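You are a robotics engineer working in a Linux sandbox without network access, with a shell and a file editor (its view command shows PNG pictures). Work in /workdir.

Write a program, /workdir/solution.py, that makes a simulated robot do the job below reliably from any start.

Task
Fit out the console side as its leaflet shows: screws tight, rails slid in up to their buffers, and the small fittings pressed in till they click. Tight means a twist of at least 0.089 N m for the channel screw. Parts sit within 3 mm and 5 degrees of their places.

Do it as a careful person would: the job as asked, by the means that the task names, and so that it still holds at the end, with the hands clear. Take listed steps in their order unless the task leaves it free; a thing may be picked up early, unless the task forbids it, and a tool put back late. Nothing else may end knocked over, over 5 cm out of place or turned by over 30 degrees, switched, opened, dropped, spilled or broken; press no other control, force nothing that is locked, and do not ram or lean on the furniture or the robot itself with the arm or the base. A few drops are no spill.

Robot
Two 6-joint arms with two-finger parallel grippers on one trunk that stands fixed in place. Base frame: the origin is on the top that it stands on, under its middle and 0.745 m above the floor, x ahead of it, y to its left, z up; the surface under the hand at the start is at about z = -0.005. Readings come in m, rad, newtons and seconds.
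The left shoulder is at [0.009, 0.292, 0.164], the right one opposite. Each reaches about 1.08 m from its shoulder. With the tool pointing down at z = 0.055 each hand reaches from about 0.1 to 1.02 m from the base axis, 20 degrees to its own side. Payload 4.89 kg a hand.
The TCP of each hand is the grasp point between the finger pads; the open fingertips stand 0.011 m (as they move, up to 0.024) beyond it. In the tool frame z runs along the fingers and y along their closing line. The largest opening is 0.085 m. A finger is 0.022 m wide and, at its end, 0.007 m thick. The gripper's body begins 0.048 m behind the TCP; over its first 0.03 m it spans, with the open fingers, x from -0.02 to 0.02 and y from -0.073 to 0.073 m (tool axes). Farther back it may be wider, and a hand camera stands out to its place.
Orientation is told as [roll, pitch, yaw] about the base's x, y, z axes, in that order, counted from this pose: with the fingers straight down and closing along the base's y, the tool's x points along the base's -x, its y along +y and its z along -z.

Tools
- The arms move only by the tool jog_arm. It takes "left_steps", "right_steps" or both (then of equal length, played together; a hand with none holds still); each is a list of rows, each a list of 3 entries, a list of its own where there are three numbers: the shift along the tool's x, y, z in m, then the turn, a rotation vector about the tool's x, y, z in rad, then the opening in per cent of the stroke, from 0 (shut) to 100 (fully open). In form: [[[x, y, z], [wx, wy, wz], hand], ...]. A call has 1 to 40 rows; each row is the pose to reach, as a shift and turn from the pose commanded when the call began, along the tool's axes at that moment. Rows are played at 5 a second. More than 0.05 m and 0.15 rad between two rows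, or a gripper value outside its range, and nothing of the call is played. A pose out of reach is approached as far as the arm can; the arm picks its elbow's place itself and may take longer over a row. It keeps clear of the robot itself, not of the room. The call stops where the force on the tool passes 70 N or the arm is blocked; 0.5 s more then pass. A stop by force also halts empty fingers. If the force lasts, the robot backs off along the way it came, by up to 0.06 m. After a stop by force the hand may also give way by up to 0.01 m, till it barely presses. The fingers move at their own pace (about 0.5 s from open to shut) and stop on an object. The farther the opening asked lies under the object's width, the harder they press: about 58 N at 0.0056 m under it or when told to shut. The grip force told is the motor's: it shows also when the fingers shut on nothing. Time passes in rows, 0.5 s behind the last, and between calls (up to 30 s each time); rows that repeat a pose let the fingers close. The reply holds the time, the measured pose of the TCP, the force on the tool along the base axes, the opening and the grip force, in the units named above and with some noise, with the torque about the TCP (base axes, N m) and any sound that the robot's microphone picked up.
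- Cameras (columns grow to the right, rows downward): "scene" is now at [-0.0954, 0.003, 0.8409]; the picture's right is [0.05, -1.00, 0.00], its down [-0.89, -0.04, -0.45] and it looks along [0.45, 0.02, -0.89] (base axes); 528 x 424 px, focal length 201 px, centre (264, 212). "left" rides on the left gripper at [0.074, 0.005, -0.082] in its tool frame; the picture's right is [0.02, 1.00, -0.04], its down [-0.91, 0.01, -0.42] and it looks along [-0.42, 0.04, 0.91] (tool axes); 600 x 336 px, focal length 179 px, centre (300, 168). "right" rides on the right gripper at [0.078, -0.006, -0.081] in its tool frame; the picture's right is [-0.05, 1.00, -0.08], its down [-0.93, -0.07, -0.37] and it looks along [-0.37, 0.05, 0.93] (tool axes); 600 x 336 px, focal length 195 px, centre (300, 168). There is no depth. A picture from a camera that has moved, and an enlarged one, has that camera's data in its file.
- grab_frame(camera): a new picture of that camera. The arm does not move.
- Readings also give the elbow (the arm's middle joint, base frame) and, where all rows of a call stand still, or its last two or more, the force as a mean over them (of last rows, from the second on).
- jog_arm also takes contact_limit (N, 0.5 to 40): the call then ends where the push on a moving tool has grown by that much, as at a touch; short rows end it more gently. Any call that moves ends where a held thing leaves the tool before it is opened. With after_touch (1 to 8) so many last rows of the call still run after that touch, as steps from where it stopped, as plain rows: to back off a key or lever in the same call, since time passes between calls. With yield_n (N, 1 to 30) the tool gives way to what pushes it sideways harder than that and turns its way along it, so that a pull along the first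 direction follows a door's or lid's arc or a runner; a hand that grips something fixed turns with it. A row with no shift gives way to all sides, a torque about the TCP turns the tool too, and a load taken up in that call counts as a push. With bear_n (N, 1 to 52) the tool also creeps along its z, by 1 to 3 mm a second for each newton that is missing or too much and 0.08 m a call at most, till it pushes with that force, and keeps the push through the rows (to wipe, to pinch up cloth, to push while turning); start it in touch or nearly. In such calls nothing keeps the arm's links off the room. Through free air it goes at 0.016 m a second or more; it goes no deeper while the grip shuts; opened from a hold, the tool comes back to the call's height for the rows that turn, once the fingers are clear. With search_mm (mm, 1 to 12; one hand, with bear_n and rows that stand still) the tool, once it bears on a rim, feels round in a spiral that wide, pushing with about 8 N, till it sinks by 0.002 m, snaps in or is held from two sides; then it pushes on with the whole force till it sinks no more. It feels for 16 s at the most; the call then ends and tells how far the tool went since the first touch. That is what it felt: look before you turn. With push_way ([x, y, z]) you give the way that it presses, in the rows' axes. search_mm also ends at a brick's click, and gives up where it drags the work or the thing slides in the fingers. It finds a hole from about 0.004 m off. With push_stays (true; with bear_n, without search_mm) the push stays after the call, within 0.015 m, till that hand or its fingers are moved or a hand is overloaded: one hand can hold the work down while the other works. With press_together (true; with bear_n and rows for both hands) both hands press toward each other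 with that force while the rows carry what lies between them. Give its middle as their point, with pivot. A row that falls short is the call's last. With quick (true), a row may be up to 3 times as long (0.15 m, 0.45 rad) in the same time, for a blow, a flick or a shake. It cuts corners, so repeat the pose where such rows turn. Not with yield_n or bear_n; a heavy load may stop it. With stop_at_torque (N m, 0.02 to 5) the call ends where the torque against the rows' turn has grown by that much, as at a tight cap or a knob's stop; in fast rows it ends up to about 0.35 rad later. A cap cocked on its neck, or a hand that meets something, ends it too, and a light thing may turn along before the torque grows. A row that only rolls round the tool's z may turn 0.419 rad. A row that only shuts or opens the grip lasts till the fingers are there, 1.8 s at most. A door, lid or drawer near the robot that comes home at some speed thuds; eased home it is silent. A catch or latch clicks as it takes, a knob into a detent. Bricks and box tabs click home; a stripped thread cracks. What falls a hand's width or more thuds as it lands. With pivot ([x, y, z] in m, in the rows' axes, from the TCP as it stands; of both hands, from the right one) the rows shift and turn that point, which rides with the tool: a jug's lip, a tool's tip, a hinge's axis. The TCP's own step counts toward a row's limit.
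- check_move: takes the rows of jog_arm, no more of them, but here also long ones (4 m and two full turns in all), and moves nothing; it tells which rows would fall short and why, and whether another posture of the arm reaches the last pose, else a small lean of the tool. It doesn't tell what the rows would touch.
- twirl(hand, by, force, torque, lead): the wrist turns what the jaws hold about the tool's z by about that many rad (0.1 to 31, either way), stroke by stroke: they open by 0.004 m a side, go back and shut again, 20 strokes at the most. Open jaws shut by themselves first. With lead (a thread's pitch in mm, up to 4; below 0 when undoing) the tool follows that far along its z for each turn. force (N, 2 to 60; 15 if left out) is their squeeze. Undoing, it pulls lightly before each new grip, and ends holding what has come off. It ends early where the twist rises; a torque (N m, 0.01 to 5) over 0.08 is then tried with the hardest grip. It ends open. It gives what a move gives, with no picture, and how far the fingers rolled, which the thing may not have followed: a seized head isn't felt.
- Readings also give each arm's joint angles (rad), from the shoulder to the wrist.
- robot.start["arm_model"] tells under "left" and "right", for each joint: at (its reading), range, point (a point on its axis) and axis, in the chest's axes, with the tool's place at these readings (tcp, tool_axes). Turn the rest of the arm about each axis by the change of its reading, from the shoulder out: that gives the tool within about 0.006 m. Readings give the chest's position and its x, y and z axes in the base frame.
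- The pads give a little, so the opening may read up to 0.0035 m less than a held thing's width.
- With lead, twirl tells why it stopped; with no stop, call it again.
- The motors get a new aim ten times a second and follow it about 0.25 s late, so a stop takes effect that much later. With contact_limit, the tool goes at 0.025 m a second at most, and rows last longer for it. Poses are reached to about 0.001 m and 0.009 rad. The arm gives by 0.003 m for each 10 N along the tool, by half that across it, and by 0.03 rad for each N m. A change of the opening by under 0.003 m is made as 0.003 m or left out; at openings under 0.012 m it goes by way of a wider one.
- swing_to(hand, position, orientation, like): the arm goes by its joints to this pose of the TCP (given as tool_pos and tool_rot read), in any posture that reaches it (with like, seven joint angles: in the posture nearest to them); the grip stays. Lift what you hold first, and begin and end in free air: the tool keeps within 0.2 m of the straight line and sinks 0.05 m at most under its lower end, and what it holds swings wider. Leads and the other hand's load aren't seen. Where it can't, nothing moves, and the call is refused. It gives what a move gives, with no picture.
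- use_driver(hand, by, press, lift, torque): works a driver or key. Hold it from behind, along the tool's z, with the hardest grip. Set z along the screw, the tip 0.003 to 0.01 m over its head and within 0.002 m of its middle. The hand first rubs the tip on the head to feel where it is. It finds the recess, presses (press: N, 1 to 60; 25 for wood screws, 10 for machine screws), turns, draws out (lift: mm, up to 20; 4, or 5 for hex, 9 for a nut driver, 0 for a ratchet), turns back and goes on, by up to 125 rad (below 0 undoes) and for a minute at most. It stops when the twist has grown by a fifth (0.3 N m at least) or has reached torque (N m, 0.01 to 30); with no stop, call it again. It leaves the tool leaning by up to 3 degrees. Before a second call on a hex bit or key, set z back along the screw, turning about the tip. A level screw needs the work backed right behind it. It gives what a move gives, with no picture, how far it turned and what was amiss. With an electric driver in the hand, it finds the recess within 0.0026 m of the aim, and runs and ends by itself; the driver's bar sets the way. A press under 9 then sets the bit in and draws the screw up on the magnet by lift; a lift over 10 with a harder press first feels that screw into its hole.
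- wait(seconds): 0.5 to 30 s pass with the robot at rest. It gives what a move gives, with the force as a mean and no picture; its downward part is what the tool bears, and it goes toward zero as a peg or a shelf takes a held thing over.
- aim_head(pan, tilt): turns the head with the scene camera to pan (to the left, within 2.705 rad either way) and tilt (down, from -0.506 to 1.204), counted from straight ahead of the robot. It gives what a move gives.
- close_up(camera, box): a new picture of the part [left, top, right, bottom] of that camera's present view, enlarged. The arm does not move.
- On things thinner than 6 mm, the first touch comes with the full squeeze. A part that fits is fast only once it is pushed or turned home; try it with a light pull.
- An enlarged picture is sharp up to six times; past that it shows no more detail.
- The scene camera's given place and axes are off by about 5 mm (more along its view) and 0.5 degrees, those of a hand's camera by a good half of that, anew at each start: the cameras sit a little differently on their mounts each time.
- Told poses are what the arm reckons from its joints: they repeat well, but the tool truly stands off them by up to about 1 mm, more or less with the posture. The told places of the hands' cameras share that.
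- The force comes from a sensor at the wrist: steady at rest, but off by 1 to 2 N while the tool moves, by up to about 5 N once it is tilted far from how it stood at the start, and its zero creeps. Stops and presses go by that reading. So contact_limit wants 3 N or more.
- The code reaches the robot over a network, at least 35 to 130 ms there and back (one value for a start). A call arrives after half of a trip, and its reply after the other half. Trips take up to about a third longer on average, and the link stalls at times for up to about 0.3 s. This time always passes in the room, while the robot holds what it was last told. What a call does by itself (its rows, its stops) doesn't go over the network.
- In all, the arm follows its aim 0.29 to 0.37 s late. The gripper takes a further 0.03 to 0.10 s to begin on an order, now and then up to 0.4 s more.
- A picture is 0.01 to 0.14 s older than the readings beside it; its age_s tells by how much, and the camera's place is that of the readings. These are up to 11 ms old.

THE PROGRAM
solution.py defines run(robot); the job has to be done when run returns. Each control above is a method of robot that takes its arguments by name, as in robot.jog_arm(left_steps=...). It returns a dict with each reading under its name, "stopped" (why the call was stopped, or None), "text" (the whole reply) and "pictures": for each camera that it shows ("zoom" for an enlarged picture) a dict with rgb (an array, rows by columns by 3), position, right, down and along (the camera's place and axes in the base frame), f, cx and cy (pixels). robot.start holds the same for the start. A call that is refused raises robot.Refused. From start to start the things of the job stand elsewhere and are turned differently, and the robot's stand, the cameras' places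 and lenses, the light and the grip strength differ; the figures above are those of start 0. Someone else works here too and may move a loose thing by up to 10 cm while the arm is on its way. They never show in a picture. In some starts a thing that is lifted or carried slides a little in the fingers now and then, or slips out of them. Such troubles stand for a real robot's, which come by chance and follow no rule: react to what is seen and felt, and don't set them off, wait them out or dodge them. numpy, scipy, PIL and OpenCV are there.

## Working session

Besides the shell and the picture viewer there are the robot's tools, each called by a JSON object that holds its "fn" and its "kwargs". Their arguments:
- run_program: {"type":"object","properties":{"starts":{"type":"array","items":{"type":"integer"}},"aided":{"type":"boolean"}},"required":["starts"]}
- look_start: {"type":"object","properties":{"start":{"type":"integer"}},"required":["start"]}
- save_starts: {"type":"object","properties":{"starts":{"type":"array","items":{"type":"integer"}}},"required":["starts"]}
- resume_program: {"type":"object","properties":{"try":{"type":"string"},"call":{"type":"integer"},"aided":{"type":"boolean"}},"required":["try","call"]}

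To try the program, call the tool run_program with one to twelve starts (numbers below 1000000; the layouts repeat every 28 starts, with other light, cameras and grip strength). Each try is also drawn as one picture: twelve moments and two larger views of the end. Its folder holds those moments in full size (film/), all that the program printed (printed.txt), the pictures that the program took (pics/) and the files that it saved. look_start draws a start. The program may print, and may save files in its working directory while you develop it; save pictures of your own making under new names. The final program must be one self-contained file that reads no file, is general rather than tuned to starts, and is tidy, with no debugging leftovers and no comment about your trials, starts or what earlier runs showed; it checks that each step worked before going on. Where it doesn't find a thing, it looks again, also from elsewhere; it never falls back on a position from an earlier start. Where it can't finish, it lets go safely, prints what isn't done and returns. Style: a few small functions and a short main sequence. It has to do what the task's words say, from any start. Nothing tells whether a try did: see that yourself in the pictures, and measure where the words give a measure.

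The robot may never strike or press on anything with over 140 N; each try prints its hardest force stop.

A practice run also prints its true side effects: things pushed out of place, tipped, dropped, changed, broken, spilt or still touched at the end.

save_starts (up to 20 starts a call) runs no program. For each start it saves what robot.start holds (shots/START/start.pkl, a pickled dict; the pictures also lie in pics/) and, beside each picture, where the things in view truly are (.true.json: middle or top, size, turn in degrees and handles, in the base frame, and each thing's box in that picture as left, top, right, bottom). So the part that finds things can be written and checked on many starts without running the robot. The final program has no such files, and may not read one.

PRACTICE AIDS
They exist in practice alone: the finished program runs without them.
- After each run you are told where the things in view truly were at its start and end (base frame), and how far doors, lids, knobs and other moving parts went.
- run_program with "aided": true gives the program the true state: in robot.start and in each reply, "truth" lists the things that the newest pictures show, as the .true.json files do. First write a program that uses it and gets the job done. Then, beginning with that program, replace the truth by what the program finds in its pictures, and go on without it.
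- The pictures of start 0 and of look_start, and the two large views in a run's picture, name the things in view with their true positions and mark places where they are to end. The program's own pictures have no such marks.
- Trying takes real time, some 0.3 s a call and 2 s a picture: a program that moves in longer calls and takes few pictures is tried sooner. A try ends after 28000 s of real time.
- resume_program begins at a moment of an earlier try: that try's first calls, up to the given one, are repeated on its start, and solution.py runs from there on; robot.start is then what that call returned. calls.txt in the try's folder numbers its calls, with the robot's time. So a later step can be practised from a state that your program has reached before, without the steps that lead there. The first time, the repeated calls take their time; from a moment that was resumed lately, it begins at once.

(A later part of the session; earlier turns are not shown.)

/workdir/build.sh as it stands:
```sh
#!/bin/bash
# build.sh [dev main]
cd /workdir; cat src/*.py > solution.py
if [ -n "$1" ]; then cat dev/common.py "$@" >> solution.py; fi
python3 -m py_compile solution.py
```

```bash
cd /workdir && cat src/h_fit.py src/i_driver.py
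```

```text
# ---------------------------------------------------------------- fitting the parts

def bring(room, hand, pose):
    """Carries the load to a pose in free air, checking just above it how it sits in the fingers."""
    room.travel(hand, shift(z=25 if hand.load.kind.long else 10) @ hand.with_load_at(pose), step=25)
    check_load(hand)
    if hand.jog(hand.with_load_at(pose), contact_limit=10, step=4):
        raise Trouble(f"the {hand.load.kind.name} meets something on its way")


def height_over(hand, seat, x=0.0):
    return apply(inv(seat) @ hand.load_pose, (x, 0, 0))[2]


def inspect(room, hand, kind, seat, slack):
    """Backs off from a part just put in, and makes sure that it is within the slack of its seat: if in doubt, from more sides."""
    hand.back_off()
    spread = (4, 4, 5, 0, 2, 3) if kind.long else (0, 0.6, 10, 0, 0, 0)
    frame, views = seat if kind.long else shift(*seat[:3, 3]) @ turn(z=heading(hand.pose)), []
    for yaws, least, share in ((None, PLAIN, 0.8), ((-45, 0, -90), PLAIN, 0.8), ((45, -135, 90), FAINT, 1)):
        if yaws:
            room.face(hand, seat[:3, 3], 200, (30, 20, 40), yaws)
        views.append(room.look(hand, apply(seat, kind.corners), 15))
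        pose, clear = refit(kind, views, seat, frame, np.multiply(spread, 0.15), spread)
        if clear > least and abs(apply(inv(seat) @ pose, kind.corners) - kind.corners).max() < share * slack:
            return
    raise Trouble(f"the {kind.name} is not in its place")


def lay_channel(room, hand, seat):
    """Sets the front peg in its hole, then swings the rear one into its own."""
    peg = shift(PEG_X[1] - SEATS[CHANNEL][0][0, 3])
    bring(room, hand, seat @ peg @ shift(z=CHANNEL.entry + 2) @ turn(y=1) @ inv(peg))
    hand.jog(shift(z=-CHANNEL.entry - 2) @ hand.aim, contact_limit=5, step=1.5)
    if height_over(hand, seat, peg[0, 3]) > CHANNEL.entry - 2:
        hand.feel_for_hole(4)
    for yaw in (0, 1, -1, 0):
        hand.jog(hand.with_load_at(seat @ peg @ turn(0, -0.3, yaw) @ inv(peg)))
    release(hand)
    inspect(room, hand, CHANNEL, seat, 2.7)


def is_caught(hand):
    """Whether the load holds against a light pull."""
    start = hand.aim
    hand.jog(shift(z=3.5) @ start, step=1, rows=3)
    caught = hand.read("contact_force")[2] < -3.5
    hand.jog(start, step=1.5)
    return caught


def start_in_hole(room, hand, seat):
    """Lowers the load till it has entered its seat, feeling for the hole if need be."""
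    kind = hand.load.kind

    def entered(depth):
        return hand.clicked or height_over(hand, seat) < kind.entry - depth

    for reach in (3, 5, 7):
        bring(room, hand, seat @ shift(z=kind.entry + 4))
        hand.clicked = False
        hand.jog(hand.with_load_at(seat @ shift(z=-3)), contact_limit=5, step=1.5)
        if kind is CATCH:  # a free search would drag the rail along
            for radius in (1.2, 1 + reach / 3):
                if not entered(1.7):
                    hand.rub(8, radius)
            found = entered(1.7)
        else:
            found = entered(5) or hand.feel_for_hole(reach) or entered(3)
        astray = (hand.load_pose - seat)[:2, 3]
        if found and norm(astray) > 3:
            hand.bear(4, shift(*-0.8 * astray) @ hand.aim, step=1.5, rows=2)
        if found or kind is SCREW and (entered(1.5) or is_caught(hand)):
            return
        hand.lift(kind.entry + 5, step=5)
    raise Trouble(f"the {kind.name} does not go into its hole")


def set_screw(room, hand, seat):
    start_in_hole(room, hand, seat)
    release(hand)
    inspect(room, hand, SCREW, seat, 4)


def fingertips_at(room, hand, path):
    """Poses of the shut hand, as upright as may be, with its tips at the points of the path."""
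    for lean, toward, yaw in itertools.product((0, 12, 24, 36), (0, 90, 180), (0, 180)):
        slant = turn(z=toward) @ turn(y=lean) @ turn(z=yaw - toward) @ shift(z=tip_reach(0)) @ DOWN
        tools = [pose @ shift(z=lean / 5) @ slant for pose in path]
        if all(room.spare(hand, tool, 0) > 0 for tool in tools) and hand.reaches(shift(z=40) @ tools[0], *tools):
            return tools
    raise Trouble("the fingertips do not get there")


def press_home(room, hand, kind, seat):
    """Presses on a fitting with the fingertips, rubbing round a little if it sticks."""
    top = seat @ (shift(4, 0, 9) if kind is CATCH else shift(z=kind.bounds[1][2]))
    above, home = fingertips_at(room, hand, [top @ shift(z=kind.entry + 4), top])
    hand.opening = 0
    hand.move(shift(z=25) @ above, rows=4)
    hand.move(above)
    if hand.jog(shift(z=-2) @ home, contact_limit=6, step=2):
        hand.press(10, 20, 30, 40, 52)
        for radius in (1.2, 2.0):
            if not hand.clicked:
                hand.rub(50, radius)


def press_in(room, hand, seat):
    """Starts a fitting in its seat and presses it in till it clicks."""
    kind = hand.load.kind
    start_in_hole(room, hand, seat)
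    hand.press(10, 20)
    release(hand)
    hand.back_off()
    if not hand.clicked:
        press_home(room, hand, kind, seat)
        hand.lift(25)
    if not hand.clicked:
        raise Trouble(f"the {kind.name} does not click in")


def rail_lag(room, hand, seat):
    """Looks how far a rail stands short of its buffer. One that does not show there may still be where it was let go."""
    room.face(hand, apply(seat, (-40, 0, 0)), 200)
    view = room.look(hand, apply(seat, RAIL.corners))
    pose, clear = refit(RAIL, [view], seat, seat, (2, 1, 0, 0, 0, 0), (20, 2, 0, 0, 0, 0))
    return -apply(inv(seat), pose[:3, 3])[0] if clear > PLAIN else RAIL_LET_GO


def push_rail(room, hand, seat, lag):
    """Pushes a rail that is at most so far behind its seat up to the buffer."""
    tail = seat @ shift(RAIL.bounds[0][0] - 11, 0, 2)
    for force in (10, 20, 35):
        hand.grip(0)
        first, last = fingertips_at(room, hand, [tail @ shift(-lag - 15), tail @ shift(-2)])
        room.travel(hand, shift(z=35) @ first, level=60)
        hand.move(first, step=10)
        hand.jog(seat @ shift(12) @ inv(seat) @ last, contact_limit=force, step=5)
        hand.move(seat @ shift(-12) @ inv(seat) @ hand.aim)
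        hand.back_off()
        lag = rail_lag(room, hand, seat)
        if lag < 1.5:
            return
    raise Trouble("the rail does not reach its buffer")


def slide_rail(room, hand, seat):
    """Threads a rail into its channel's open end, and pushes it on by its tail."""
    mouth, inside = way_in(RAIL, seat)
    for y, z in ((0, 0), (-1.5, 0), (1.5, 0), (0, -1), (0, 1.5)):
        start = mouth @ shift(0, y, z)
        bring(room, hand, start)
        if not hand.jog(hand.with_load_at(start @ shift(25)), hand.with_load_at(inside), contact_limit=10, step=5):
            break
        hand.move(hand.with_load_at(start), step=10)
    else:
        raise Trouble("the rail jams in the channel")
    release(hand)
    hand.lift(35)
    push_rail(room, hand, seat, RAIL_LET_GO)


def reseat_rails(room, hand, slack):
    """Pushes on a rail that has come off its buffer by more than the slack."""
    for seat in hand.panel @ SEATS[RAIL]:
        lag = rail_lag(room, hand, seat)
        if lag > slack:
            push_rail(room, hand, seat, lag)


def clear_hand(room, hand):
    """Takes what the hand still holds back to where it lay. Fingers that have lost their load open low over the panel."""
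    hand.settle()
    hand.aim = hand.pose
    if hand.load and hand.width > 3:
        set_down(room, hand, hand.load.home)
    elif hand.load:
        hand.load = None
        room.travel(hand, shift(*apply(room.panel, (120, 0, 70))) @ hand.neutral, level=100)
        hand.grip(STROKE)
    else:
        hand.back_off()


METHODS = {CHANNEL: lay_channel, SCREW: set_screw, RAIL: slide_rail}


def fit_part(room, hand, kind, seat, attempts=6):
    """Fetches a part and fits it in the seat, with fresh attempts where something goes wrong."""
    for attempt in range(attempts):
        try:
            if attempt:
                clear_hand(room, hand)
            goal = fetch(room, hand, kind, seat)
            METHODS.get(kind, press_in)(room, hand, goal)
            break
        except Trouble:
            if attempt + 1 == attempts:
                raise
    room.things.append(Thing(kind, goal, fitted=True))
    room.lost = False


# ---------------------------------------------------------------- the driver

PARK, OFF_PARK = shift(360, -170, 660) @ DOWN, shift(490, -250, 540) @ DOWN  # of the right hand


def fetch_driver(room, hand):
    """Draws the driver out of its stand, looking for it anew if it is not where it was."""
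    for _ in range(5):
        hand.move(OFF_PARK)
        grasp, _ = plan_grasp(room, hand, DRIVER, hand.panel @ shift(z=20))
        if grasp and take(room, hand, grasp):
            return draw_out(hand)
        if grasp:
            hand.lift(70)
        if not (grasp and room.loose(DRIVER)):
            hand.move(OFF_PARK, PARK)
            find_driver(room, hand)
    raise Trouble("the driver cannot be gripped")


def show_bit(room, hand, watcher, pose):
    """Holds the driver at a pose, where the other hand's camera sees how it sits in the fingers: its body, then its bit."""
    room.travel(hand, hand.with_load_at(pose), level=DRIVER.tips + 70, step=25)
    hand.check_grip()
    for kind, *spreads in ((DRIVER, (0, 0, 1, 0, 0.3, 0), (3, 0, 8, 0, 4, 0), (0, -8, 8)),
                           (BIT, (0, 0, 0, 0, 0.7, 0), (0, 0, 0, 0, 1.5, 0), (-2, 2))):
        view = room.look(watcher, apply(hand.load_pose, kind.corners), 12)
        view.screens += finger_solids(hand.pose, hand.width)
        seen, clear = refit(kind, [view], hand.load_pose, hand.pose, *spreads)
        if clear > PLAIN:
            hand.load.pose = inv(hand.pose) @ seen


def drive_screw(room, hand, watcher, seat):
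    """Runs a screw down till the driver's clutch clicks with the head on the channel's floor."""
    axis, head = shift(*seat[:3, 3]) @ turn(z=-15), SCREW.bounds[1][2]
    for _ in range(3):
        show_bit(room, hand, watcher, axis @ shift(z=40))
        hand.move(hand.with_load_at(axis @ shift(z=30)), hand.with_load_at(axis @ shift(z=head + 4)), step=5)
        hand.reply = hand.robot.use_driver(hand=hand.name, by=100, press=20, lift=4)
        hand.aim, tight = hand.pose, "twist" in str(hand.reply["stopped"])
        depth = height_over(hand, axis)
        hand.jog(hand.aim @ turn(z=-1), rows=2)  # eases the twist, which wedges the bit in the recess
        hand.lift(8, step=1.5)
        hand.lift(17, step=6)
        if tight and 1.5 < depth < 6.5:
            return
    raise Trouble("a screw does not get tight")


def return_driver(room, hand, watcher):
    """Stands the driver in its hole again, after a look whether the stand has moved."""
    stand, home = room.loose(STAND)[0], hand.load.home
    for reach in (5, 7, 9):
        show_bit(room, hand, watcher, shift(*hand.panel[:3, 3] + (0, 0, 60)) @ turn(z=-15))
        room.travel(hand, hand.with_load_at(home @ shift(z=DRIVER.entry + 25)) @ shift(-50), level=DRIVER.tips + 70, step=25)
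        view = room.look(hand, apply(stand.pose, box((-70, 60), 80, (64,))))
        view.screens.append(DRIVER.planes[0] @ inv(hand.load_pose))
        pose, clear = refit(STAND, [view], stand.pose, stand.pose, (3, 3, 0, 0, 0, 2), (40, 40, 0, 0, 0, 15))
        if clear > PLAIN:
            stand.pose, home = pose, shift(*(pose - home)[:2, 3]) @ home
        room.travel(hand, hand.with_load_at(home @ shift(z=DRIVER.entry + 25)), level=DRIVER.tips + 70, step=25)
        hand.jog(hand.with_load_at(home), contact_limit=6, step=5)
        if height_over(hand, home) > DRIVER.entry - 2:
            hand.feel_for_hole(reach)
        if height_over(hand, home) < DRIVER.entry - 2:
            break
        hand.lift(25, step=6)
    else:
        raise Trouble("the driver does not go back into its stand")
    if height_over(hand, home) > 4:
        hand.jog(shift(z=2 - height_over(hand, home)) @ hand.aim, step=3, yield_n=2)
    release(hand)
    hand.lift(70)
    hand.move(OFF_PARK, PARK)
    room.things.append(Thing(DRIVER, home, margin=5))


def tighten_screws(room, hand, watcher):
    watcher.opening = STROKE
    room.face(watcher, apply(room.panel, (SCREW_X[0], 0, 40)), 280, (60, 50, 40), (-110, -130, -90, -70))
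    fetch_driver(room, hand)
    try:
        for seat in SEATS[SCREW]:
            drive_screw(room, hand, watcher, hand.panel @ seat)
    finally:
        return_driver(room, hand, watcher)
```

```bash
cd /workdir && cat src/g_look.py src/f_room.py
```

```text
# ---------------------------------------------------------------- looking for things

PLAIN, FAINT = 0.5, 0.38  # the clearness from which a thing counts as seen, from near and from afar
RACK = ((-560, -300, -500), (-170, 300, RACK_TOP))
OVER_RACK = [((-335, -60), (-335, 90)), ((-380, 10), (-290, -120)), ((-290, 150), (-250, 0))]  # pairs of standpoints
OVER_TRAY = [((350, -60), (210, -60)), ((250, -130), (300, 10)), ((170, -90), (310, -110))]


def head_views(room, hand, x):
    """Enlarged views of the bench behind the panel over a span of x: from the head as it stands, then turned aside."""
    for pan in (None, 0.2, -0.2):
        if pan:
            hand.robot.aim_head(pan=pan, tilt=1.0)
        wide = View(hand.robot.grab_frame(camera="scene")["pictures"]["scene"])
        area = wide.box_round(apply(inv(room.head_error) @ room.panel, box(x, (50, 330), (-PANEL_TOP, 200))), 4)
        picture = hand.robot.close_up(camera="scene", box=area)["pictures"]["zoom"]
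        yield View(picture, inv(wide.told) @ room.head_error @ wide.told, hand.white)


def find_leaflet(room, hand):
    feet = [room.panel @ shift(x, y, -PANEL_TOP) for x in (-200, -100, 0) for y in (160, 230)]
    for view in head_views(room, hand, (-430, 220)):
        pose, clear = clearest(fit(LEAFLET, [view], foot @ turn(x=-28), foot, (60, 40, 0, 0, 0, 8)) for foot in feet)
        if clear > FAINT:
            room.things.append(Thing(LEAFLET, pose, margin=8))
            return
    raise Trouble("the leaflet is not to be seen")


def find_driver(room, hand):
    """Notes where the driver stands, and how its stand is turned."""
    for view in head_views(room, hand, (120, 520)):
        pose, clear = clearest(find(DRIVER, [view], room.panel, Room.FIXTURES["bench"], shift(z=6), 4))
        if clear > FAINT:
            pose, _ = clearest(fit(STAND, [view], pose @ turn(z=a), pose, (4, 4, 0, 0, 0, 20)) for a in ROUND[::2])
            room.things = [thing for thing in room.things if thing.kind not in (STAND, DRIVER)]
            room.things += [Thing(kind, pose, margin=8) for kind in (STAND, DRIVER)]
            return
    raise Trouble("the driver is not to be seen")


def overlap(kind, pose, other):
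    """Whether a thing at this pose would stand in the other one."""
    for inner, outer, (low, high) in ((pose @ shift(*kind.middle), other.pose, other.kind.bounds),
                                      (other.pose @ shift(*other.kind.middle), pose, kind.bounds)):
        local = apply(inv(outer), inner[:3, 3])
        if np.all((local > low - (6, 6, 15)) & (local < high + (6, 6, 15))):
            return True
    return False


def survey(room, hand, ground, standpoints, kinds, least=FAINT):
    """Looks at a ground from two standpoints in the panel's frame, and notes the things that were missing."""
    long, views = kinds[0].long, []
    low, high = np.transpose(ground)[:2], ground[1][2]
    for standpoint in standpoints:
        below = room.panel @ shift(*standpoint, high)
        area = apply(below, box(420, 420, 0)) if long else apply(room.panel, box(*low, (high, high + 20)))
        if not room.face(hand, below[:3, 3], 330 if long else 240):
            return
        views.append(room.look(hand, area))
    for kind in kinds:
        rest, count = shift(z=-kind.sunk), len(SEATS[kind])
        found = [result for pair in (views, views[::-1])
                 for result in find(kind, pair[:1] if long else pair, room.panel, ground, rest, 3 * count + 4)]
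        if kind.turns == ROUND:
            found = favour_row(found, count)
        for pose, clear in sorted(found, key=lambda result: -result[1]):
            known = (any(overlap(kind, pose, other) for other in room.things + ([] if long else room.dismissed))
                     or any(other.kind is kind and gap(other.pose, pose)[0] < 6 for other in room.dismissed))
            if clear > least and not known and sum(thing.kind is kind for thing in room.things) < count:
                room.things.append(Thing(kind, pose))


def novelty(before, now, level):
    """How far each pixel lies outside the colours that an earlier view from the same place has round it, from 0 to 1."""
    pixels = np.dstack(np.meshgrid(*map(np.arange, now.size)))
    old, new = colours_at(before, now.on_level(pixels, level)), cv2.GaussianBlur(now.rgb, (0, 0), 0.9)
    old *= np.median((new + 1) / (old + 1), axis=(0, 1))
    beyond = np.maximum(0, np.maximum(new - cv2.dilate(old, None), cv2.erode(old, None) - new))
    contrast = (beyond.sum(2) / ((old + new).sum(2) + 60)) ** 2
    return contrast / (contrast + 0.025 ** 2) * now.shows(pixels, 4)


def silhouette(view, kind, pose):
    """A picture that is 1 on and close round a thing, and 0 elsewhere."""
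    corners = np.int32(np.clip(view.project(apply(pose, kind.corners)), -2000, 2000))
    return cv2.dilate(cv2.fillConvexPoly(np.zeros(view.rgb.shape[:2]), cv2.convexHull(corners), 1), np.ones((13, 13)))


def frame_of(points):
    """A level frame in the middle of the points, with x along them."""
    offsets = (points - points.mean(0))[:, :2] @ (1, 1j)
    return shift(*points.mean(0)) @ turn(z=np.angle((offsets ** 2).sum(), deg=True) / 2)


def changes(room, hand, kind):
    """Places at which something new has turned up since the step began, each with a score: about 2 where it is plain."""
    x, y = np.meshgrid(np.arange(-520, 560, 1.5), np.arange(-300, 300, 1.5))
    ground = np.max([np.where((x > low[0]) & (x < high[0]) & (y > low[1]) & (y < high[1]), high[2], -500)
                     for low, high in Room.FIXTURES.values()], axis=0)
    places = np.array([apply(room.panel, np.dstack([x, y, ground + z])) for z in (5, 12, 19, 26)])
    signs, hand.opening = 0, STROKE
    for tool, before in room.lookouts:
        room.travel(hand, tool)
        now = hand.glance()
        new = novelty(before, now, room.panel[2, 3]) * (0.4 + 0.6 * likeness(kind, cv2.GaussianBlur(now.rgb, (0, 0), 0.8)))
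        for pose in [thing.pose for thing in room.things if thing.kind is kind] + room.sockets * (not kind.long):
            new *= 1 - 0.6 * silhouette(now, kind, pose)
        signs += now.sample(np.float32(new), now.project(places))
    scores = np.array([cv2.GaussianBlur(level, (0, 0), kind.width / 4) for level in signs])
    best, level = scores.max(0), scores.argmax(0)
    spots = []
    for peak in map(tuple, np.argwhere((best > 0.3) & (best == cv2.dilate(best, np.ones((int(1.5 * kind.width),) * 2))))):
        patches = cv2.connectedComponents(np.uint8(best > 0.5 * best[peak]))[1]
        patch = patches == patches[peak]
        if best[patch].max() == best[peak]:
            spot = frame_of(places[level[peak]][patch])
            misses = sum(norm(spot[:3, 3] - apply(miss.pose, kind.middle)) < 12 for miss in room.misses)
            spots.append((spot, best[peak] * 0.85 ** misses * (1 if y[peak] < 160 else 0.7)))
    return sorted(spots, key=lambda spot: -spot[1])


def postures(kind):
    """Turns in steps of 45 degrees that leave a thing looking different each."""
    shapes = {}
    for yaw, pitch, spin in itertools.product(range(0, 360, 45), range(0, 181, 45), range(0, 360, 90)):
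        posture = turn(z=yaw) @ turn(y=pitch) @ turn(z=spin) @ shift(*-kind.middle)
        shapes.setdefault(frozenset(map(tuple, np.round(apply(posture, kind.corners) + 0.0123, 1))), posture)
    return list(shapes.values())


def weight(room, kind, views, pose, clear):
    """How much speaks for a thing at this pose: nothing if it is one of those known, or sunk in anything but a hole."""
    if any(norm(apply(pose - thing.pose, kind.middle)) < 0.7 * kind.width for thing in room.things if thing.kind is kind):
        return 0.0
    sunk = -Room(room.panel).afloat(kind, pose) - kind.sunk * (abs(pose[2, 2]) > 0.95)
    sunk *= all(gap(pose, socket)[0] > 4 for socket in room.sockets)
    return clear * np.interp(sunk, (1.5, 6), (1, 0)) * sum(len(Trace(kind, pose, view, 0.35).points) for view in views)


def any_pose(room, kind, views, place):
    """The pose and clearness of a thing that lies anyhow about a place."""
    if kind.long:
        guesses = [place @ turn(z=yaw) @ shift(x, 0, z) for yaw in (0, 180) for x in range(-60, 61, 30) for z in (-7, 6)]
        spread = (15, 6, 6, 12, 5, 5)
    else:
        offsets = [(0, 0, 0), (0, 0, 8)] + [(6, 0, 3), (-6, 0, 3), (0, 6, 3), (0, -6, 3)] * (kind is DOWEL)
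        guesses = [shift(*place[:3, 3] + offset) @ posture for offset in offsets for posture in postures(kind)]
        spread = 3 * (3 + kind.size / 10,) + (20, 20, 20)
    found = []
    for share in (1, 1, 0.4):
        for guess in guesses:
            result = fit(kind, views, guess, guess @ shift(*kind.middle), np.multiply(spread, share))
            astray = norm((apply(result[0], kind.middle) - place[:3, 3])[:2]) / (8 + kind.size / 4)
            found.append((weight(room, kind, views, *result) / (1 + astray ** 2), *result))
        found.sort(key=lambda result: -result[0])
        guesses = [result[1] for result in found[:6]]
    return found[0][1:] if found[0][0] > 0 else (None, 0.0)


def shows_hole(room, hand, pose):
    """Whether a buffer at this pose has its hole in what would be its top."""
    top = pose @ shift(z=BUFFER.bounds[1][2])
    toward = np.degrees(np.arctan2(-top[1, 2], -top[0, 2]))
    tilt, yaw = (40, toward) if abs(toward + 30) < 90 else (-40, toward % 360 - 180)
    room.face(hand, top[:3, 3], 160, *([] if top[2, 2] > 0.7 else [(tilt, 0.6 * tilt), (yaw, yaw - 30, yaw + 30)]))
    view = room.look(hand, apply(pose, BUFFER.corners))
    middle, round_it = (colours_at(view, apply(top, rod(diameter, (0,)))).mean() for diameter in (1.5, 10))
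    return abs(np.log(middle / round_it)) > 0.15


def locate(room, hand, kind, place):
    """Looks at a place from three sides and notes the thing that lies there. Tells whether one does."""
    point, views = place[:3, 3], []
    sides = (((22, 12), (0, -30, 30)), ((-22, -12), (0, -30, 30)), ((25, -25, 12), (-90, -60, 90)),
             ((40, 30), (-45, -20)), ((40, 25), (30, 60, 10)))
    for extra, (tilts, yaws) in itertools.product((0, 90), sides):
        if len(views) < 3 and room.face(hand, point, 140 + 0.7 * kind.size + extra, tilts, yaws):
            views.append(room.look(hand, point + box(*3 * [kind.size + 20]) * (1, 1, 0.2)))
    pose, clear = any_pose(room, kind, views, place) if len(views) > 1 else (None, 0.0)
    if clear < (FAINT + PLAIN) / 2 or room.afloat(kind, pose) > 12:
        return False
    if kind is BUFFER and shows_hole(room, hand, pose) or kind is DOWEL and pose[2, 2] < 0:
        pose = pose @ kind.end_for_end
    if kind.turns == ROUND:  # puts y level
        pose = pose @ turn(z=np.degrees(np.arctan2(pose[2, 1], pose[2, 0])))
    afloat = room.afloat(kind, pose)
    room.things.append(Thing(kind, shift(z=-afloat * (abs(afloat) < 2)) @ pose, stray=True))
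    return True


def find_stray(room, hand, kind, least):
    """Looks for a thing where the workplace has changed by at least that score. Tells whether it found one."""
    for place, score in changes(room, hand, kind)[:3]:
        if score > least and locate(room, hand, kind, place):
            if not room.loose(DOWEL) and apply(inv(room.panel), place[:3, 3])[0] > 150:  # they may be in the way
                survey(room, hand, Room.FIXTURES["tray"], OVER_TRAY[0], [DOWEL])
            return True
    return False


def search(room, hand, kind):
    """Looks for a thing that got lost, and in one way after another till a loose one of the kind is known."""
    ground, pairs = (RACK, OVER_RACK) if kind.long else (Room.FIXTURES["tray"], OVER_TRAY)
    if room.lost and not find_stray(room, hand, kind, 1.15):
        room.things += [Thing(kind, pose) for pose in room.sockets[-1:]]  # it may have fallen back
    room.lost = False
    for standpoints, least in zip(pairs + pairs[:1], (1.15, 0.8, 0.5, 0.3)):
        if not room.loose(kind):
            survey(room, hand, ground, standpoints, [kind], min(FAINT, 0.2 + least / 6))
        if room.loose(kind) or find_stray(room, hand, kind, least):
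            return
        if least < 1:
            room.dismissed.clear()
    raise Trouble(f"no {kind.name} is to be seen")


def spot(room, hand, thing):
    """Looks at a thing from near and corrects its pose. Tells whether it is there."""
    kind, guesses = thing.kind, [thing.pose]
    view = room.look(hand, apply(thing.pose, kind.corners))
    frame = shift(*apply(thing.pose, kind.middle)) @ turn(z=heading(thing.pose))
    spins_unseen = kind.turns == ROUND and abs(thing.pose[2, 2]) > 0.95
    spread = np.array((50, 8, 0, 0, 0, 5) if kind.long else (8, 8, 0, 0, 0, 0 if spins_unseen else 20))
    if 180 not in kind.turns and not thing.stray:
        guesses.append(thing.pose @ turn(z=180))
    pose, clear = clearest(refit(kind, [view], guess, frame, np.minimum(spread, 3), spread) for guess in guesses)
    if kind.long:
        pose, clear = refit(kind, [view], pose, pose @ shift(*kind.middle), (1, 1, 0, 0, 0, 1), (4, 4, 6, 15, 4, 1))
    if clear > PLAIN:
        thing.pose = pose
    return clear > PLAIN


# ---------------------------------------------------------------- the arms in the room

COLUMNS = [(*SHOULDER[:2], (60, 100, 240, 300), (92, 65, 65, -100)),  # x, y, levels and radii of an arm's foot
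           (30, 285, (60, 110, 620, 700), (-50, 60, 60, -100))]  # and of its upper arm when parked


def arm_shape(side, tool, opening):
    """The arm and its hand as balls (x, y, z, radius), and the spare to the ends of its reach in mm."""
    base, axis = SHOULDER * (1, side, 1), tool[:3, 2]
    wrist = tool[:3, 3] - 242 * axis
    radius = norm((wrist - base)[:2])
    pan = np.arctan2(*(wrist - base)[1::-1]) + side * np.arcsin(134 / max(radius, 134))
    out, left = np.array([np.cos(pan), np.sin(pan), 0]), np.array([-np.sin(pan), np.cos(pan), 0])
    inward, back = -side * left, np.cross(left, axis)
    back /= norm(back)
    forearm_end = wrist + 100 * back - 127 * inward
    span = complex((forearm_end - base) @ out, forearm_end[2] - base[2])
    lift = np.angle(span) + np.arccos(min((425 ** 2 - 392 ** 2 + abs(span) ** 2) / (850 * abs(span)), 1))
    elbow = base + 425 * (np.cos(lift) * out + (0, 0, np.sin(lift))) + 7 * inward
    arm = [(*elbow, 48), (*elbow + 20 * inward, 65), (*forearm_end - (0, 0, 50), 45), (*wrist + 50 * back, 50)]
    arm += [(*forearm_end + way * inward, 52) for way in (-20, 30, 80, 127)]
    arm += [(*forearm_end + share * (elbow - forearm_end), 48) for share in (0.15, 0.3, 0.45)]
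    half, tip = opening / 2, tip_reach(opening)
    finger = [(x, half + 3, tip - z, 3.5) for x in (-7.5, 0, 7.5) for z in (3.5, 12, 20, 28)]
    finger += [(x, half + 3, tip - 1, 1) for x in (-10, 10)]
    finger += [(x, half + y, tip - z, 6) for x in (-4, 4) for y, z in ((7, 12), (7.5, 19), (8, 26))]
    finger += [(x, y, tip - z, 7) for x in (-13, 13) for y, z in ((half + 6, 44), (half + 15, 44), (0.6 * half + 10, 60))]
    finger += [(0, half + 9, tip - 38, 13), (0, half + 16, tip - 53, 16), (0, 0.6 * half + 36, tip - 70, 17),
               (0, 0.2 * half + 52, tip - 85, 18), (0, 35, -90, 25)]
    hand = np.array([(x, way * y, z, r) for x, y, z, r in finger for way in (1, -1)]
                    + [(0, 0, z, 47) for z in (-100, -140, -190, -242)] + [(84, 0, -92, 32), (50, 0, -120, 30)])
    roll = np.degrees(np.arccos(np.clip(back @ tool[:3, 0], -1, 1)))
    balls = np.vstack([arm, np.c_[apply(tool, hand[:, :3]), hand[:, 3]]])
    off_other = [norm(balls[:, :2] - (x, -side * y), axis=1) - balls[:, 3] - np.interp(balls[:, 2], levels, radii)
                 for x, y, levels, radii in COLUMNS]
    return balls, min(800 - abs(span), radius - 190, 168 - roll, np.min(off_other))


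@dataclasses.dataclass(eq=False)
class Thing:
    kind: Kind
    pose: np.ndarray
    fitted: bool = False
    margin: float = 0.0  # to be kept round it
    stray: bool = False  # it has fallen, or was put aside
    jumps: int = 0  # how often it was not where the last look had it


class Room:
    """The workplace round the panel, and the things seen in it."""

    FIXTURES = {"bench": ((-2000, -2000, -500), (2000, 2000, -PANEL_TOP)),
                "side wall": ((600, -2000, -500), (2000, 2000, 2000)),
                "back wall": ((-2000, 430, -500), (2000, 2000, 2000)),
                "jig": ((-167, -137, -500), (167, 137, -18)),
                "near stops": ((-167, -137, -500), (167, -76, -8)),
                "far stops": ((-167, 76, -500), (167, 137, -8)),
                "panel": ((-150, -120, -500), (150, 120, 0)),
                "tray": ((195, -139, -500), (435, 40, TRAY_TOP))}

    def __init__(self, panel, head_error=np.eye(4)):
        self.panel, self.things = panel, []
        self.head_error = head_error  # from where the head camera has a thing to where it is
        self.dismissed = []  # things that are no longer there, or were not at a closer look
        self.misses = []  # grasps that did not get their thing
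        self.sockets = []  # the poses from which things were drawn in the present step
        self.lost = False  # a thing has got out of sight
        self.lookouts = []  # poses of the left hand, each with its view as the present step began

    def loose(self, kind):
        return [thing for thing in self.things if thing.kind is kind and not thing.fitted]

    def dismiss(self, thing):
        self.things.remove(thing)
        if thing.stray:
            self.lost = True
        else:
            self.dismissed.append(thing)

    def look(self, hand, points, margin=12):
        view = hand.look(points, margin)
        view.screens += [planes_of(box(*np.transpose(self.FIXTURES[name]))) @ inv(self.panel)
                         for name in ("jig", "panel", "tray")]
        view.screens += [planes_of(box(*np.transpose(solid))) @ inv(thing.pose) for thing in self.things
                         if thing.fitted and thing.kind is CHANNEL for solid in CHANNEL.boxes]
        return view

    def clearance(self, balls, without=None):
        """How far the balls keep off everything but the one thing."""
        blocks = [(self.panel, *bounds) for bounds in self.FIXTURES.values()]
        blocks += [(thing.pose, low - thing.margin, high + thing.margin)
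                   for thing in self.things if thing is not without for low, high in thing.kind.boxes]
        poses, low, high = (np.array(column, float) for column in zip(*blocks))
        local = (balls[:, :3] - poses[:, None, :3, 3]) @ poses[:, :3, :3]
        outside = np.maximum(low[:, None] - local, local - high[:, None])
        return (norm(np.maximum(outside, 0), axis=2) + np.minimum(outside.max(2), 0) - balls[:, 3]).min()

    def afloat(self, kind, pose):
        """How far a thing at this pose keeps off everything else."""
        return self.clearance(np.c_[apply(pose, kind.corners), 0 * kind.corners[:, 0]])

    def spare(self, hand, tool, opening, without=None, stretch=0.0):
        balls, reach = arm_shape(hand.side, tool, opening)
        return min(reach + stretch, self.clearance(balls, without))

    def spare_along(self, hand, path, stretch):
        """The least room on the way, against what its ends have."""
        poses = [blend(a, b, share) for a, b in zip([hand.aim] + path, path)
                 for share in np.linspace(0, 1, 2 + int(gap(a, b)[0] / 20 + gap(a, b)[1] / 10))]
        checks = [[self.spare(hand, pose, max(hand.width, hand.opening), stretch=stretch) for pose in poses]]
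        if hand.load:
            points = hand.load.kind.outline
            checks.append([self.clearance(np.c_[apply(pose @ hand.load.pose, points), np.full(len(points), 12)])
                           for pose in poses])
        return min(min(spares) - min(0, spares[0], spares[-1]) for spares in checks)

    def above(self, hand, pose, neutral):
        """A pose as high as the neutral one: straight over the pose, or else as little as may be toward the neutral."""
        tops = [blend(at_height(pose, max(pose[2, 3], neutral[2, 3])), neutral, share) for share in (0, 0.1, 0.2, 0.4)]
        return next((top for top in tops if self.spare(hand, top, hand.opening) > 0), tops[0])

    def way(self, hand, goal, level=75.0):
        """A free way to the goal, if there is one, with the TCP at least `level` over the panel in between.

        It leads straight up and down if it can, else aslant by way of the panel's middle.
        """
        for (stretch, slant), rise in itertools.product(((0, 0), (30, 0), (30, 0.3), (30, 0.8)), (0, 50, 120, 220)):
            neutral = shift(*self.panel[:3, 3] + (0, 0, level + rise)) @ hand.neutral
            first, last = (self.above(hand, pose, neutral) for pose in (hand.aim, goal))
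            first = blend(first, neutral, slant)
            middle = shift(*self.panel[:2, 3], (first[2, 3] + last[2, 3]) / 2)
            as_first, neutral, as_last = (middle @ shift(*-pose[:3, 3]) @ pose for pose in (first, neutral, last))
            for via in ([], [as_first, as_last], [as_first, neutral, as_last]):
                way = [first, *via, last, goal]
                if self.spare_along(hand, way, stretch) > -1 and hand.reaches(*way):
                    return way
        return None

    def travel(self, hand, goal, level=75.0, step=35.0):
        way = self.way(hand, goal, level)
        if not way:
            raise Trouble(f"the {hand.name} arm has no free way")
        hand.move(*way, step=step, rows=3)

    def face(self, hand, target, distance, tilts=(0, 15, 30), yaws=(0, -45, -90, 45, -135, 90)):
        """Brings the hand's camera before the target at one of the tilts and yaws. Tells whether it could."""
        for tilt, yaw, slant in itertools.product(tilts, yaws, (10, 22)):
            camera = shift(*target) @ turn(z=yaw * hand.side) @ turn(y=-tilt) @ shift(z=distance)
            tool = camera @ turn(y=slant) @ DOWN @ shift(*-hand.mount[:3, 3])
            way = self.spare(hand, tool, hand.opening) > 3 and self.way(hand, tool)
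            if way:
                hand.move(*way, rows=3)
                return True
        return False
```

```bash
cd /workdir && cat dev/log.py | head -120; cat dev/ev.sh; cat dev/lg.sh; dev/lg.sh 055_start60 385 420 | cut -c1-190 | head -60
```

```text
# ---- logging wrappers (development only)
import sys as _sys, traceback as _tb
TN={CHANNEL:('runner channel',3.75),RAIL:('runner rail',13),SCREW:('channel screw',8),BUFFER:('runner buffer',10.5),CATCH:('release catch',5),CLIP:('panel clip',5),DOWEL:('fluted dowel',15),DRIVER:('electric cross screwdriver',153),BIT:('electric cross screwdriver',153)}
_L=[]; _D=[]; _S={}
import time as _time; _t0=_time.time()
def log(*a): _L.append('#%d '%_S['r'].n+' '.join(str(x) for x in a))
def note(*a): log('!!',*a); print('#%d'%_S['r'].n,*a)
def _r(v,n=1): return '['+' '.join('%.*f'%(n,x) for x in v)+']'
def _truth(kind,P):
    T=[(shift(*1000*np.array(t['centre']))@turn(z=t['yaw']-90*(kind is CLIP)),t['tilt']) for t in _S['r'].now if kind in TN and t['name']==TN[kind][0]]
    if not T: return ''
    Q,t=min(T,key=lambda t:gap(t[0],P)[0]); e=to_six(inv(P@shift(z=TN[kind][1]))@Q)
    return 'true'+_r(e[[0,1,2,5]] if kind.turns!=ROUND else e[:3])+'t%d'%t
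_refit=refit
def refit(kind,views,guess,frame,*spread):
    P,q=_refit(kind,views,guess,frame,*spread); who=_sys._getframe(1).f_code.co_name.replace('<genexpr>','spot')
    log(' ',who,kind.name,'%.2f'%q,_r(to_six(inv(guess)@P)),_truth(kind,P))
    _D.append(dict(tag=who,n=_S['r'].n,kind=kind.name,v=[dict(pack(v),rgb=cv2.imencode('.png',np.clip(v.rgb,0,255).astype(np.uint8))[1],screens=v.screens) for v in views],guess=guess,frame=frame,spread=spread,P=P,q=q,T=_S['r'].now,L=_S['left'].pose,R=_S['right'].pose))
    return P,q
_find=find
def find(kind,views,panel,grounds,rest,count):
    F=_find(kind,views,panel,grounds,rest,count); log(' find',kind.name,*['%.2f'%q+_r(apply(inv(panel),P[:3,3])[:2],0) for P,q in sorted(F,key=lambda r:-r[1])[:9] if q>.3])
    _D.append(dict(tag='find',n=_S['r'].n,kind=kind.name,v=[dict(pack(view),rgb=cv2.imencode('.png',np.clip(view.rgb,0,255).astype(np.uint8))[1],screens=view.screens) for view in views],PN=panel,grounds=grounds,rest=rest,count=count,F=F,T=_S['r'].now))
    return F
_hi=Hand.__init__
def _hinit(s,robot,name): _hi(s,robot,name); _S[name]=s
Hand.__init__=_hinit
def _ljog(s,*poses,**kw):
    r=_jog(s,*poses,**kw); x=extra(s.reply).replace('the force on the tool changed by as much as was asked; the commanded pose now lies on the row\'s line, as far along as the tool got','touch')
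    o={k:v for k,v in kw.items() if k in('bear_n','search_mm','contact_limit')}
    if x or o: log('   jog',s.name[0],_r(apply(inv(s.panel if s.panel is not None else np.eye(4)),(s.load_pose if s.load else s.pose)[:3,3])),'F',_r(s.read('contact_force'),0),'w%.1f'%s.width,*['%s=%s'%(k[:4],v) for k,v in o.items()],x[:260])
    if r and 'as much as' not in r and 'search_mm' not in kw or 'leant' in x or 'thud' in x: note('STOP',x[:120])
    return r
Hand.jog=_ljog
_ti=Trouble.__init__
def _tinit(s,*a): _ti(s,*a); note('TROUBLE',str(a[0])[:100])
Trouble.__init__=_tinit
def _wrap(name,f):
    g=globals()[name]
    def w(*a,**k):
        r=g(*a,**k); f(r,*a,**k); return r
    globals()[name]=w
def _p(P):
    P=inv(_S['left'].panel)@P; return _r([*P[:3,3],np.degrees(np.arccos(np.clip(P[2,2],-1,1))),np.degrees(np.arctan2(P[1,2],P[0,2])) if abs(P[2,2])<.999 else heading(P)],0)
_wrap('plan_grasp',lambda r,room,hand,kind,*a:note('no plan',kind.name) if not r[0] else log('PLAN',kind.name,'at',_p(r[0].pose),'tool',_p(r[0].pose@r[0].hold@DOWN),'c%.0f w%.0f'%(r[0].cost,r[0].width),'goal',_p(r[1]),'tool',_p(r[1]@r[0].hold@DOWN)))
def _ap(r,room,kind,views,point):
    log('LOCATE',kind.name,'%.2f'%r[1],*([] if r[0] is None else [_p(r[0]),_truth(kind,r[0])])); keep('any',*views,what=kind.name,point=point,P=r[0],q=r[1]); _snap(room)
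_wrap('any_pose',_ap)
_wrap('shows_hole',lambda r,*a:log('hole',r))
_wrap('changes',lambda r,room,*a:log('CHANGES',*['%.1f'%s+_r(six(inv(room.panel)@p)[[0,1,2]],0) for p,s in r[:3]]))
_wrap('take',lambda r,room,hand,g:r or note('not taken',g.thing.kind.name,'w%.1f'%hand.width,g.thing in room.things))
_wrap('calibrate',lambda r,hand,panel:(log('cal',hand.name,_r(six(hand.panel)),_r(to_six(inv(panel)@hand.panel)),hand.white),_D.append(dict(tag='cal',hand=hand.name,PN=hand.panel,c=hand.correction,m=hand.mount,white=hand.white))))
_wrap('find_driver',lambda r,room,*a:log('bench',*[t.kind.name+_r(six(t.pose)[[0,1,5]],0) for t in room.things]))
_wrap('height_over',lambda r,*a:log('   height %.1f'%r))
_run=run
def run(robot):
    robot=_S['r']=Spy(robot); ud=robot._r.use_driver
    def use_driver(**k):
        robot.n+=1; r=ud(**k); log('   driver',extra(r)[:300],r['right_ft_torque']); return r
    robot.use_driver=use_driver
    try: (globals().get('trial') or _run)(robot)
    except Exception: note(_tb.format_exc()[-500:])
    finally:
        open('log.txt','w').write('\n'.join(_L)+'\n'); _pk.dump(_D,open('D.pkl','wb')); print('calls',robot.n,'cpu %.0f real %.0f'%(_time.process_time(),_time.time()-_t0))
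def _snap(room):
    _S['room']=room
    _D.append(dict(tag='snap',n=_S['r'].n,kind='',things=[(t.kind.name,t.pose.round(4).tolist(),t.fitted,t.margin) for t in room.things],load={h:_S[h].load and (_S[h].load.kind.name,_S[h].load.pose.round(5).tolist()) for h in('left','right')}))
_fp=fit_part
def fit_part(room,hand,kind,seat): _snap(room); log('PART',kind.name); return _fp(room,hand,kind,seat)
_ts=tighten_screws
def tighten_screws(room,*a): _snap(room); log('PART driver'); return _ts(room,*a)
def restore(robot):
    K={k.name:k for k in list(SEATS)+[DRIVER,STAND,LEAFLET]}; H=[]
    for n in('left','right'):
        r=robot.wait(seconds=.5); r['pictures']=robot.grab_frame(camera=n)['pictures']; robot.start=r; h=Hand(robot,n); H.append(h)
        h.opening=min(85,h.width) if h.read('finger_force')<5 else 0
        h.panel,h.correction,h.mount,h.white=[np.array(x) for x in STATE[n]]
    room=Room(H[0].panel)
    def ortho(p): p=np.array(p); p[:3,:3]=Rotation.from_matrix(p[:3,:3]).as_matrix(); return p
    room.things=[Thing(K[k],ortho(p),f,m) for k,p,f,m in STATE['things']]
    return room,*H
def keep(tag,*vs,**k): _D.append(dict(tag=tag,n=_S['r'].n,kind='',v=[dict(pack(v),rgb=cv2.imencode('.png',np.clip(v.rgb,0,255).astype(np.uint8))[1],screens=v.screens) for v in vs],T=_S['r'].now,**k))
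def _tp(): return [_r(to_six(inv(_S['left'].panel)@shift(*1000*np.array(t['centre'])))[:2]) for t in _S['r'].now if t['name']=='console side']
_wrap('follow_panel',lambda r,room,hand,*o:log('FOLLOW',_r(six(hand.panel)[[0,1,5]]),'true',*_tp()))
TN[STAND]=('tool block',29)
_note=note
def note(*a):
    _S['notes']=_S.get('notes',0)+1
    (_note if _S['notes']<8 else lambda *a:log('!!',*a))(*a)
#!/bin/bash
echo == $1; grep -E "PLAN|DROP|LOCATE|!!|CHANGES" /workdir/runs/$1/log.txt | grep -v -E "LOCATE [a-z]* 0\.[012]" | awk -v a=$2 -v b=$3 '{n=substr($1,2)+0} n>=a && n<=b' | sed 's/ tool / /g; s/\.[0-9]\([] ]\)/\1/g' | cut -c1-125
#!/bin/bash
# lg.sh run from to [grep -v pattern]
awk -v a=$2 -v b=$3 '{n=substr($1,2)+0} n>=a&&n<=b' /workdir/runs/$1/log.txt | grep -v -E "cont=10 $|${4:-zzzz}" | sed -e 's/stopped in row [0-9]* (left hand): //; s/-\?\b0\.0\b/0/g; s/the left tool went since the first touch/went/; s/; the commanded pose.*//; s/   */ /' | cut -c1-${W:-190}
#396 FOLLOW [291.9 75.6 -86.9] true [-0.4 0.2]
#396 PART buffer
#399 PLAN buffer at [218 -38 -26 0 -1] tool [218 -38 10 0 -1] c1 w26 goal [92 -45 2 0 -0] tool [92 -45 39 0 -0]
#402 spot buffer 0.00 [3.3 -0.5 0 0 0 0.5] true[38.3 16.8 0.3 -8.0]t0
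#402 !! not taken buffer w36.4 False
#405 PLAN buffer at [260 -22 -26 0 -9] tool [260 -22 10 0 -9] c1 w26 goal [92 -45 2 0 -0] tool [92 -45 39 0 -0]
#408 spot buffer 1.42 [0.1 0.2 0 0 0 0.8] true[0.3 -0.5 0.3 0.6]t0
#410 spot buffer 1.42 [-0.4 -0.4 0 0 0 0.1] true[0.7 -0.1 0.3 0.5]t0
#418 check_load buffer 0.65 [0 0 0 0 0 0] true[1.0 0 0.3 0]t0
#420 jog l [92.3 -45.3 7.4] F [0 0 1] w26.0 cont=5 touch
#420 height 4.9
```

```bash
cd /workdir && cp -r src bak/src_ctx9a && ./build.sh dev/log.py && echo ok
```

```text
ok
```

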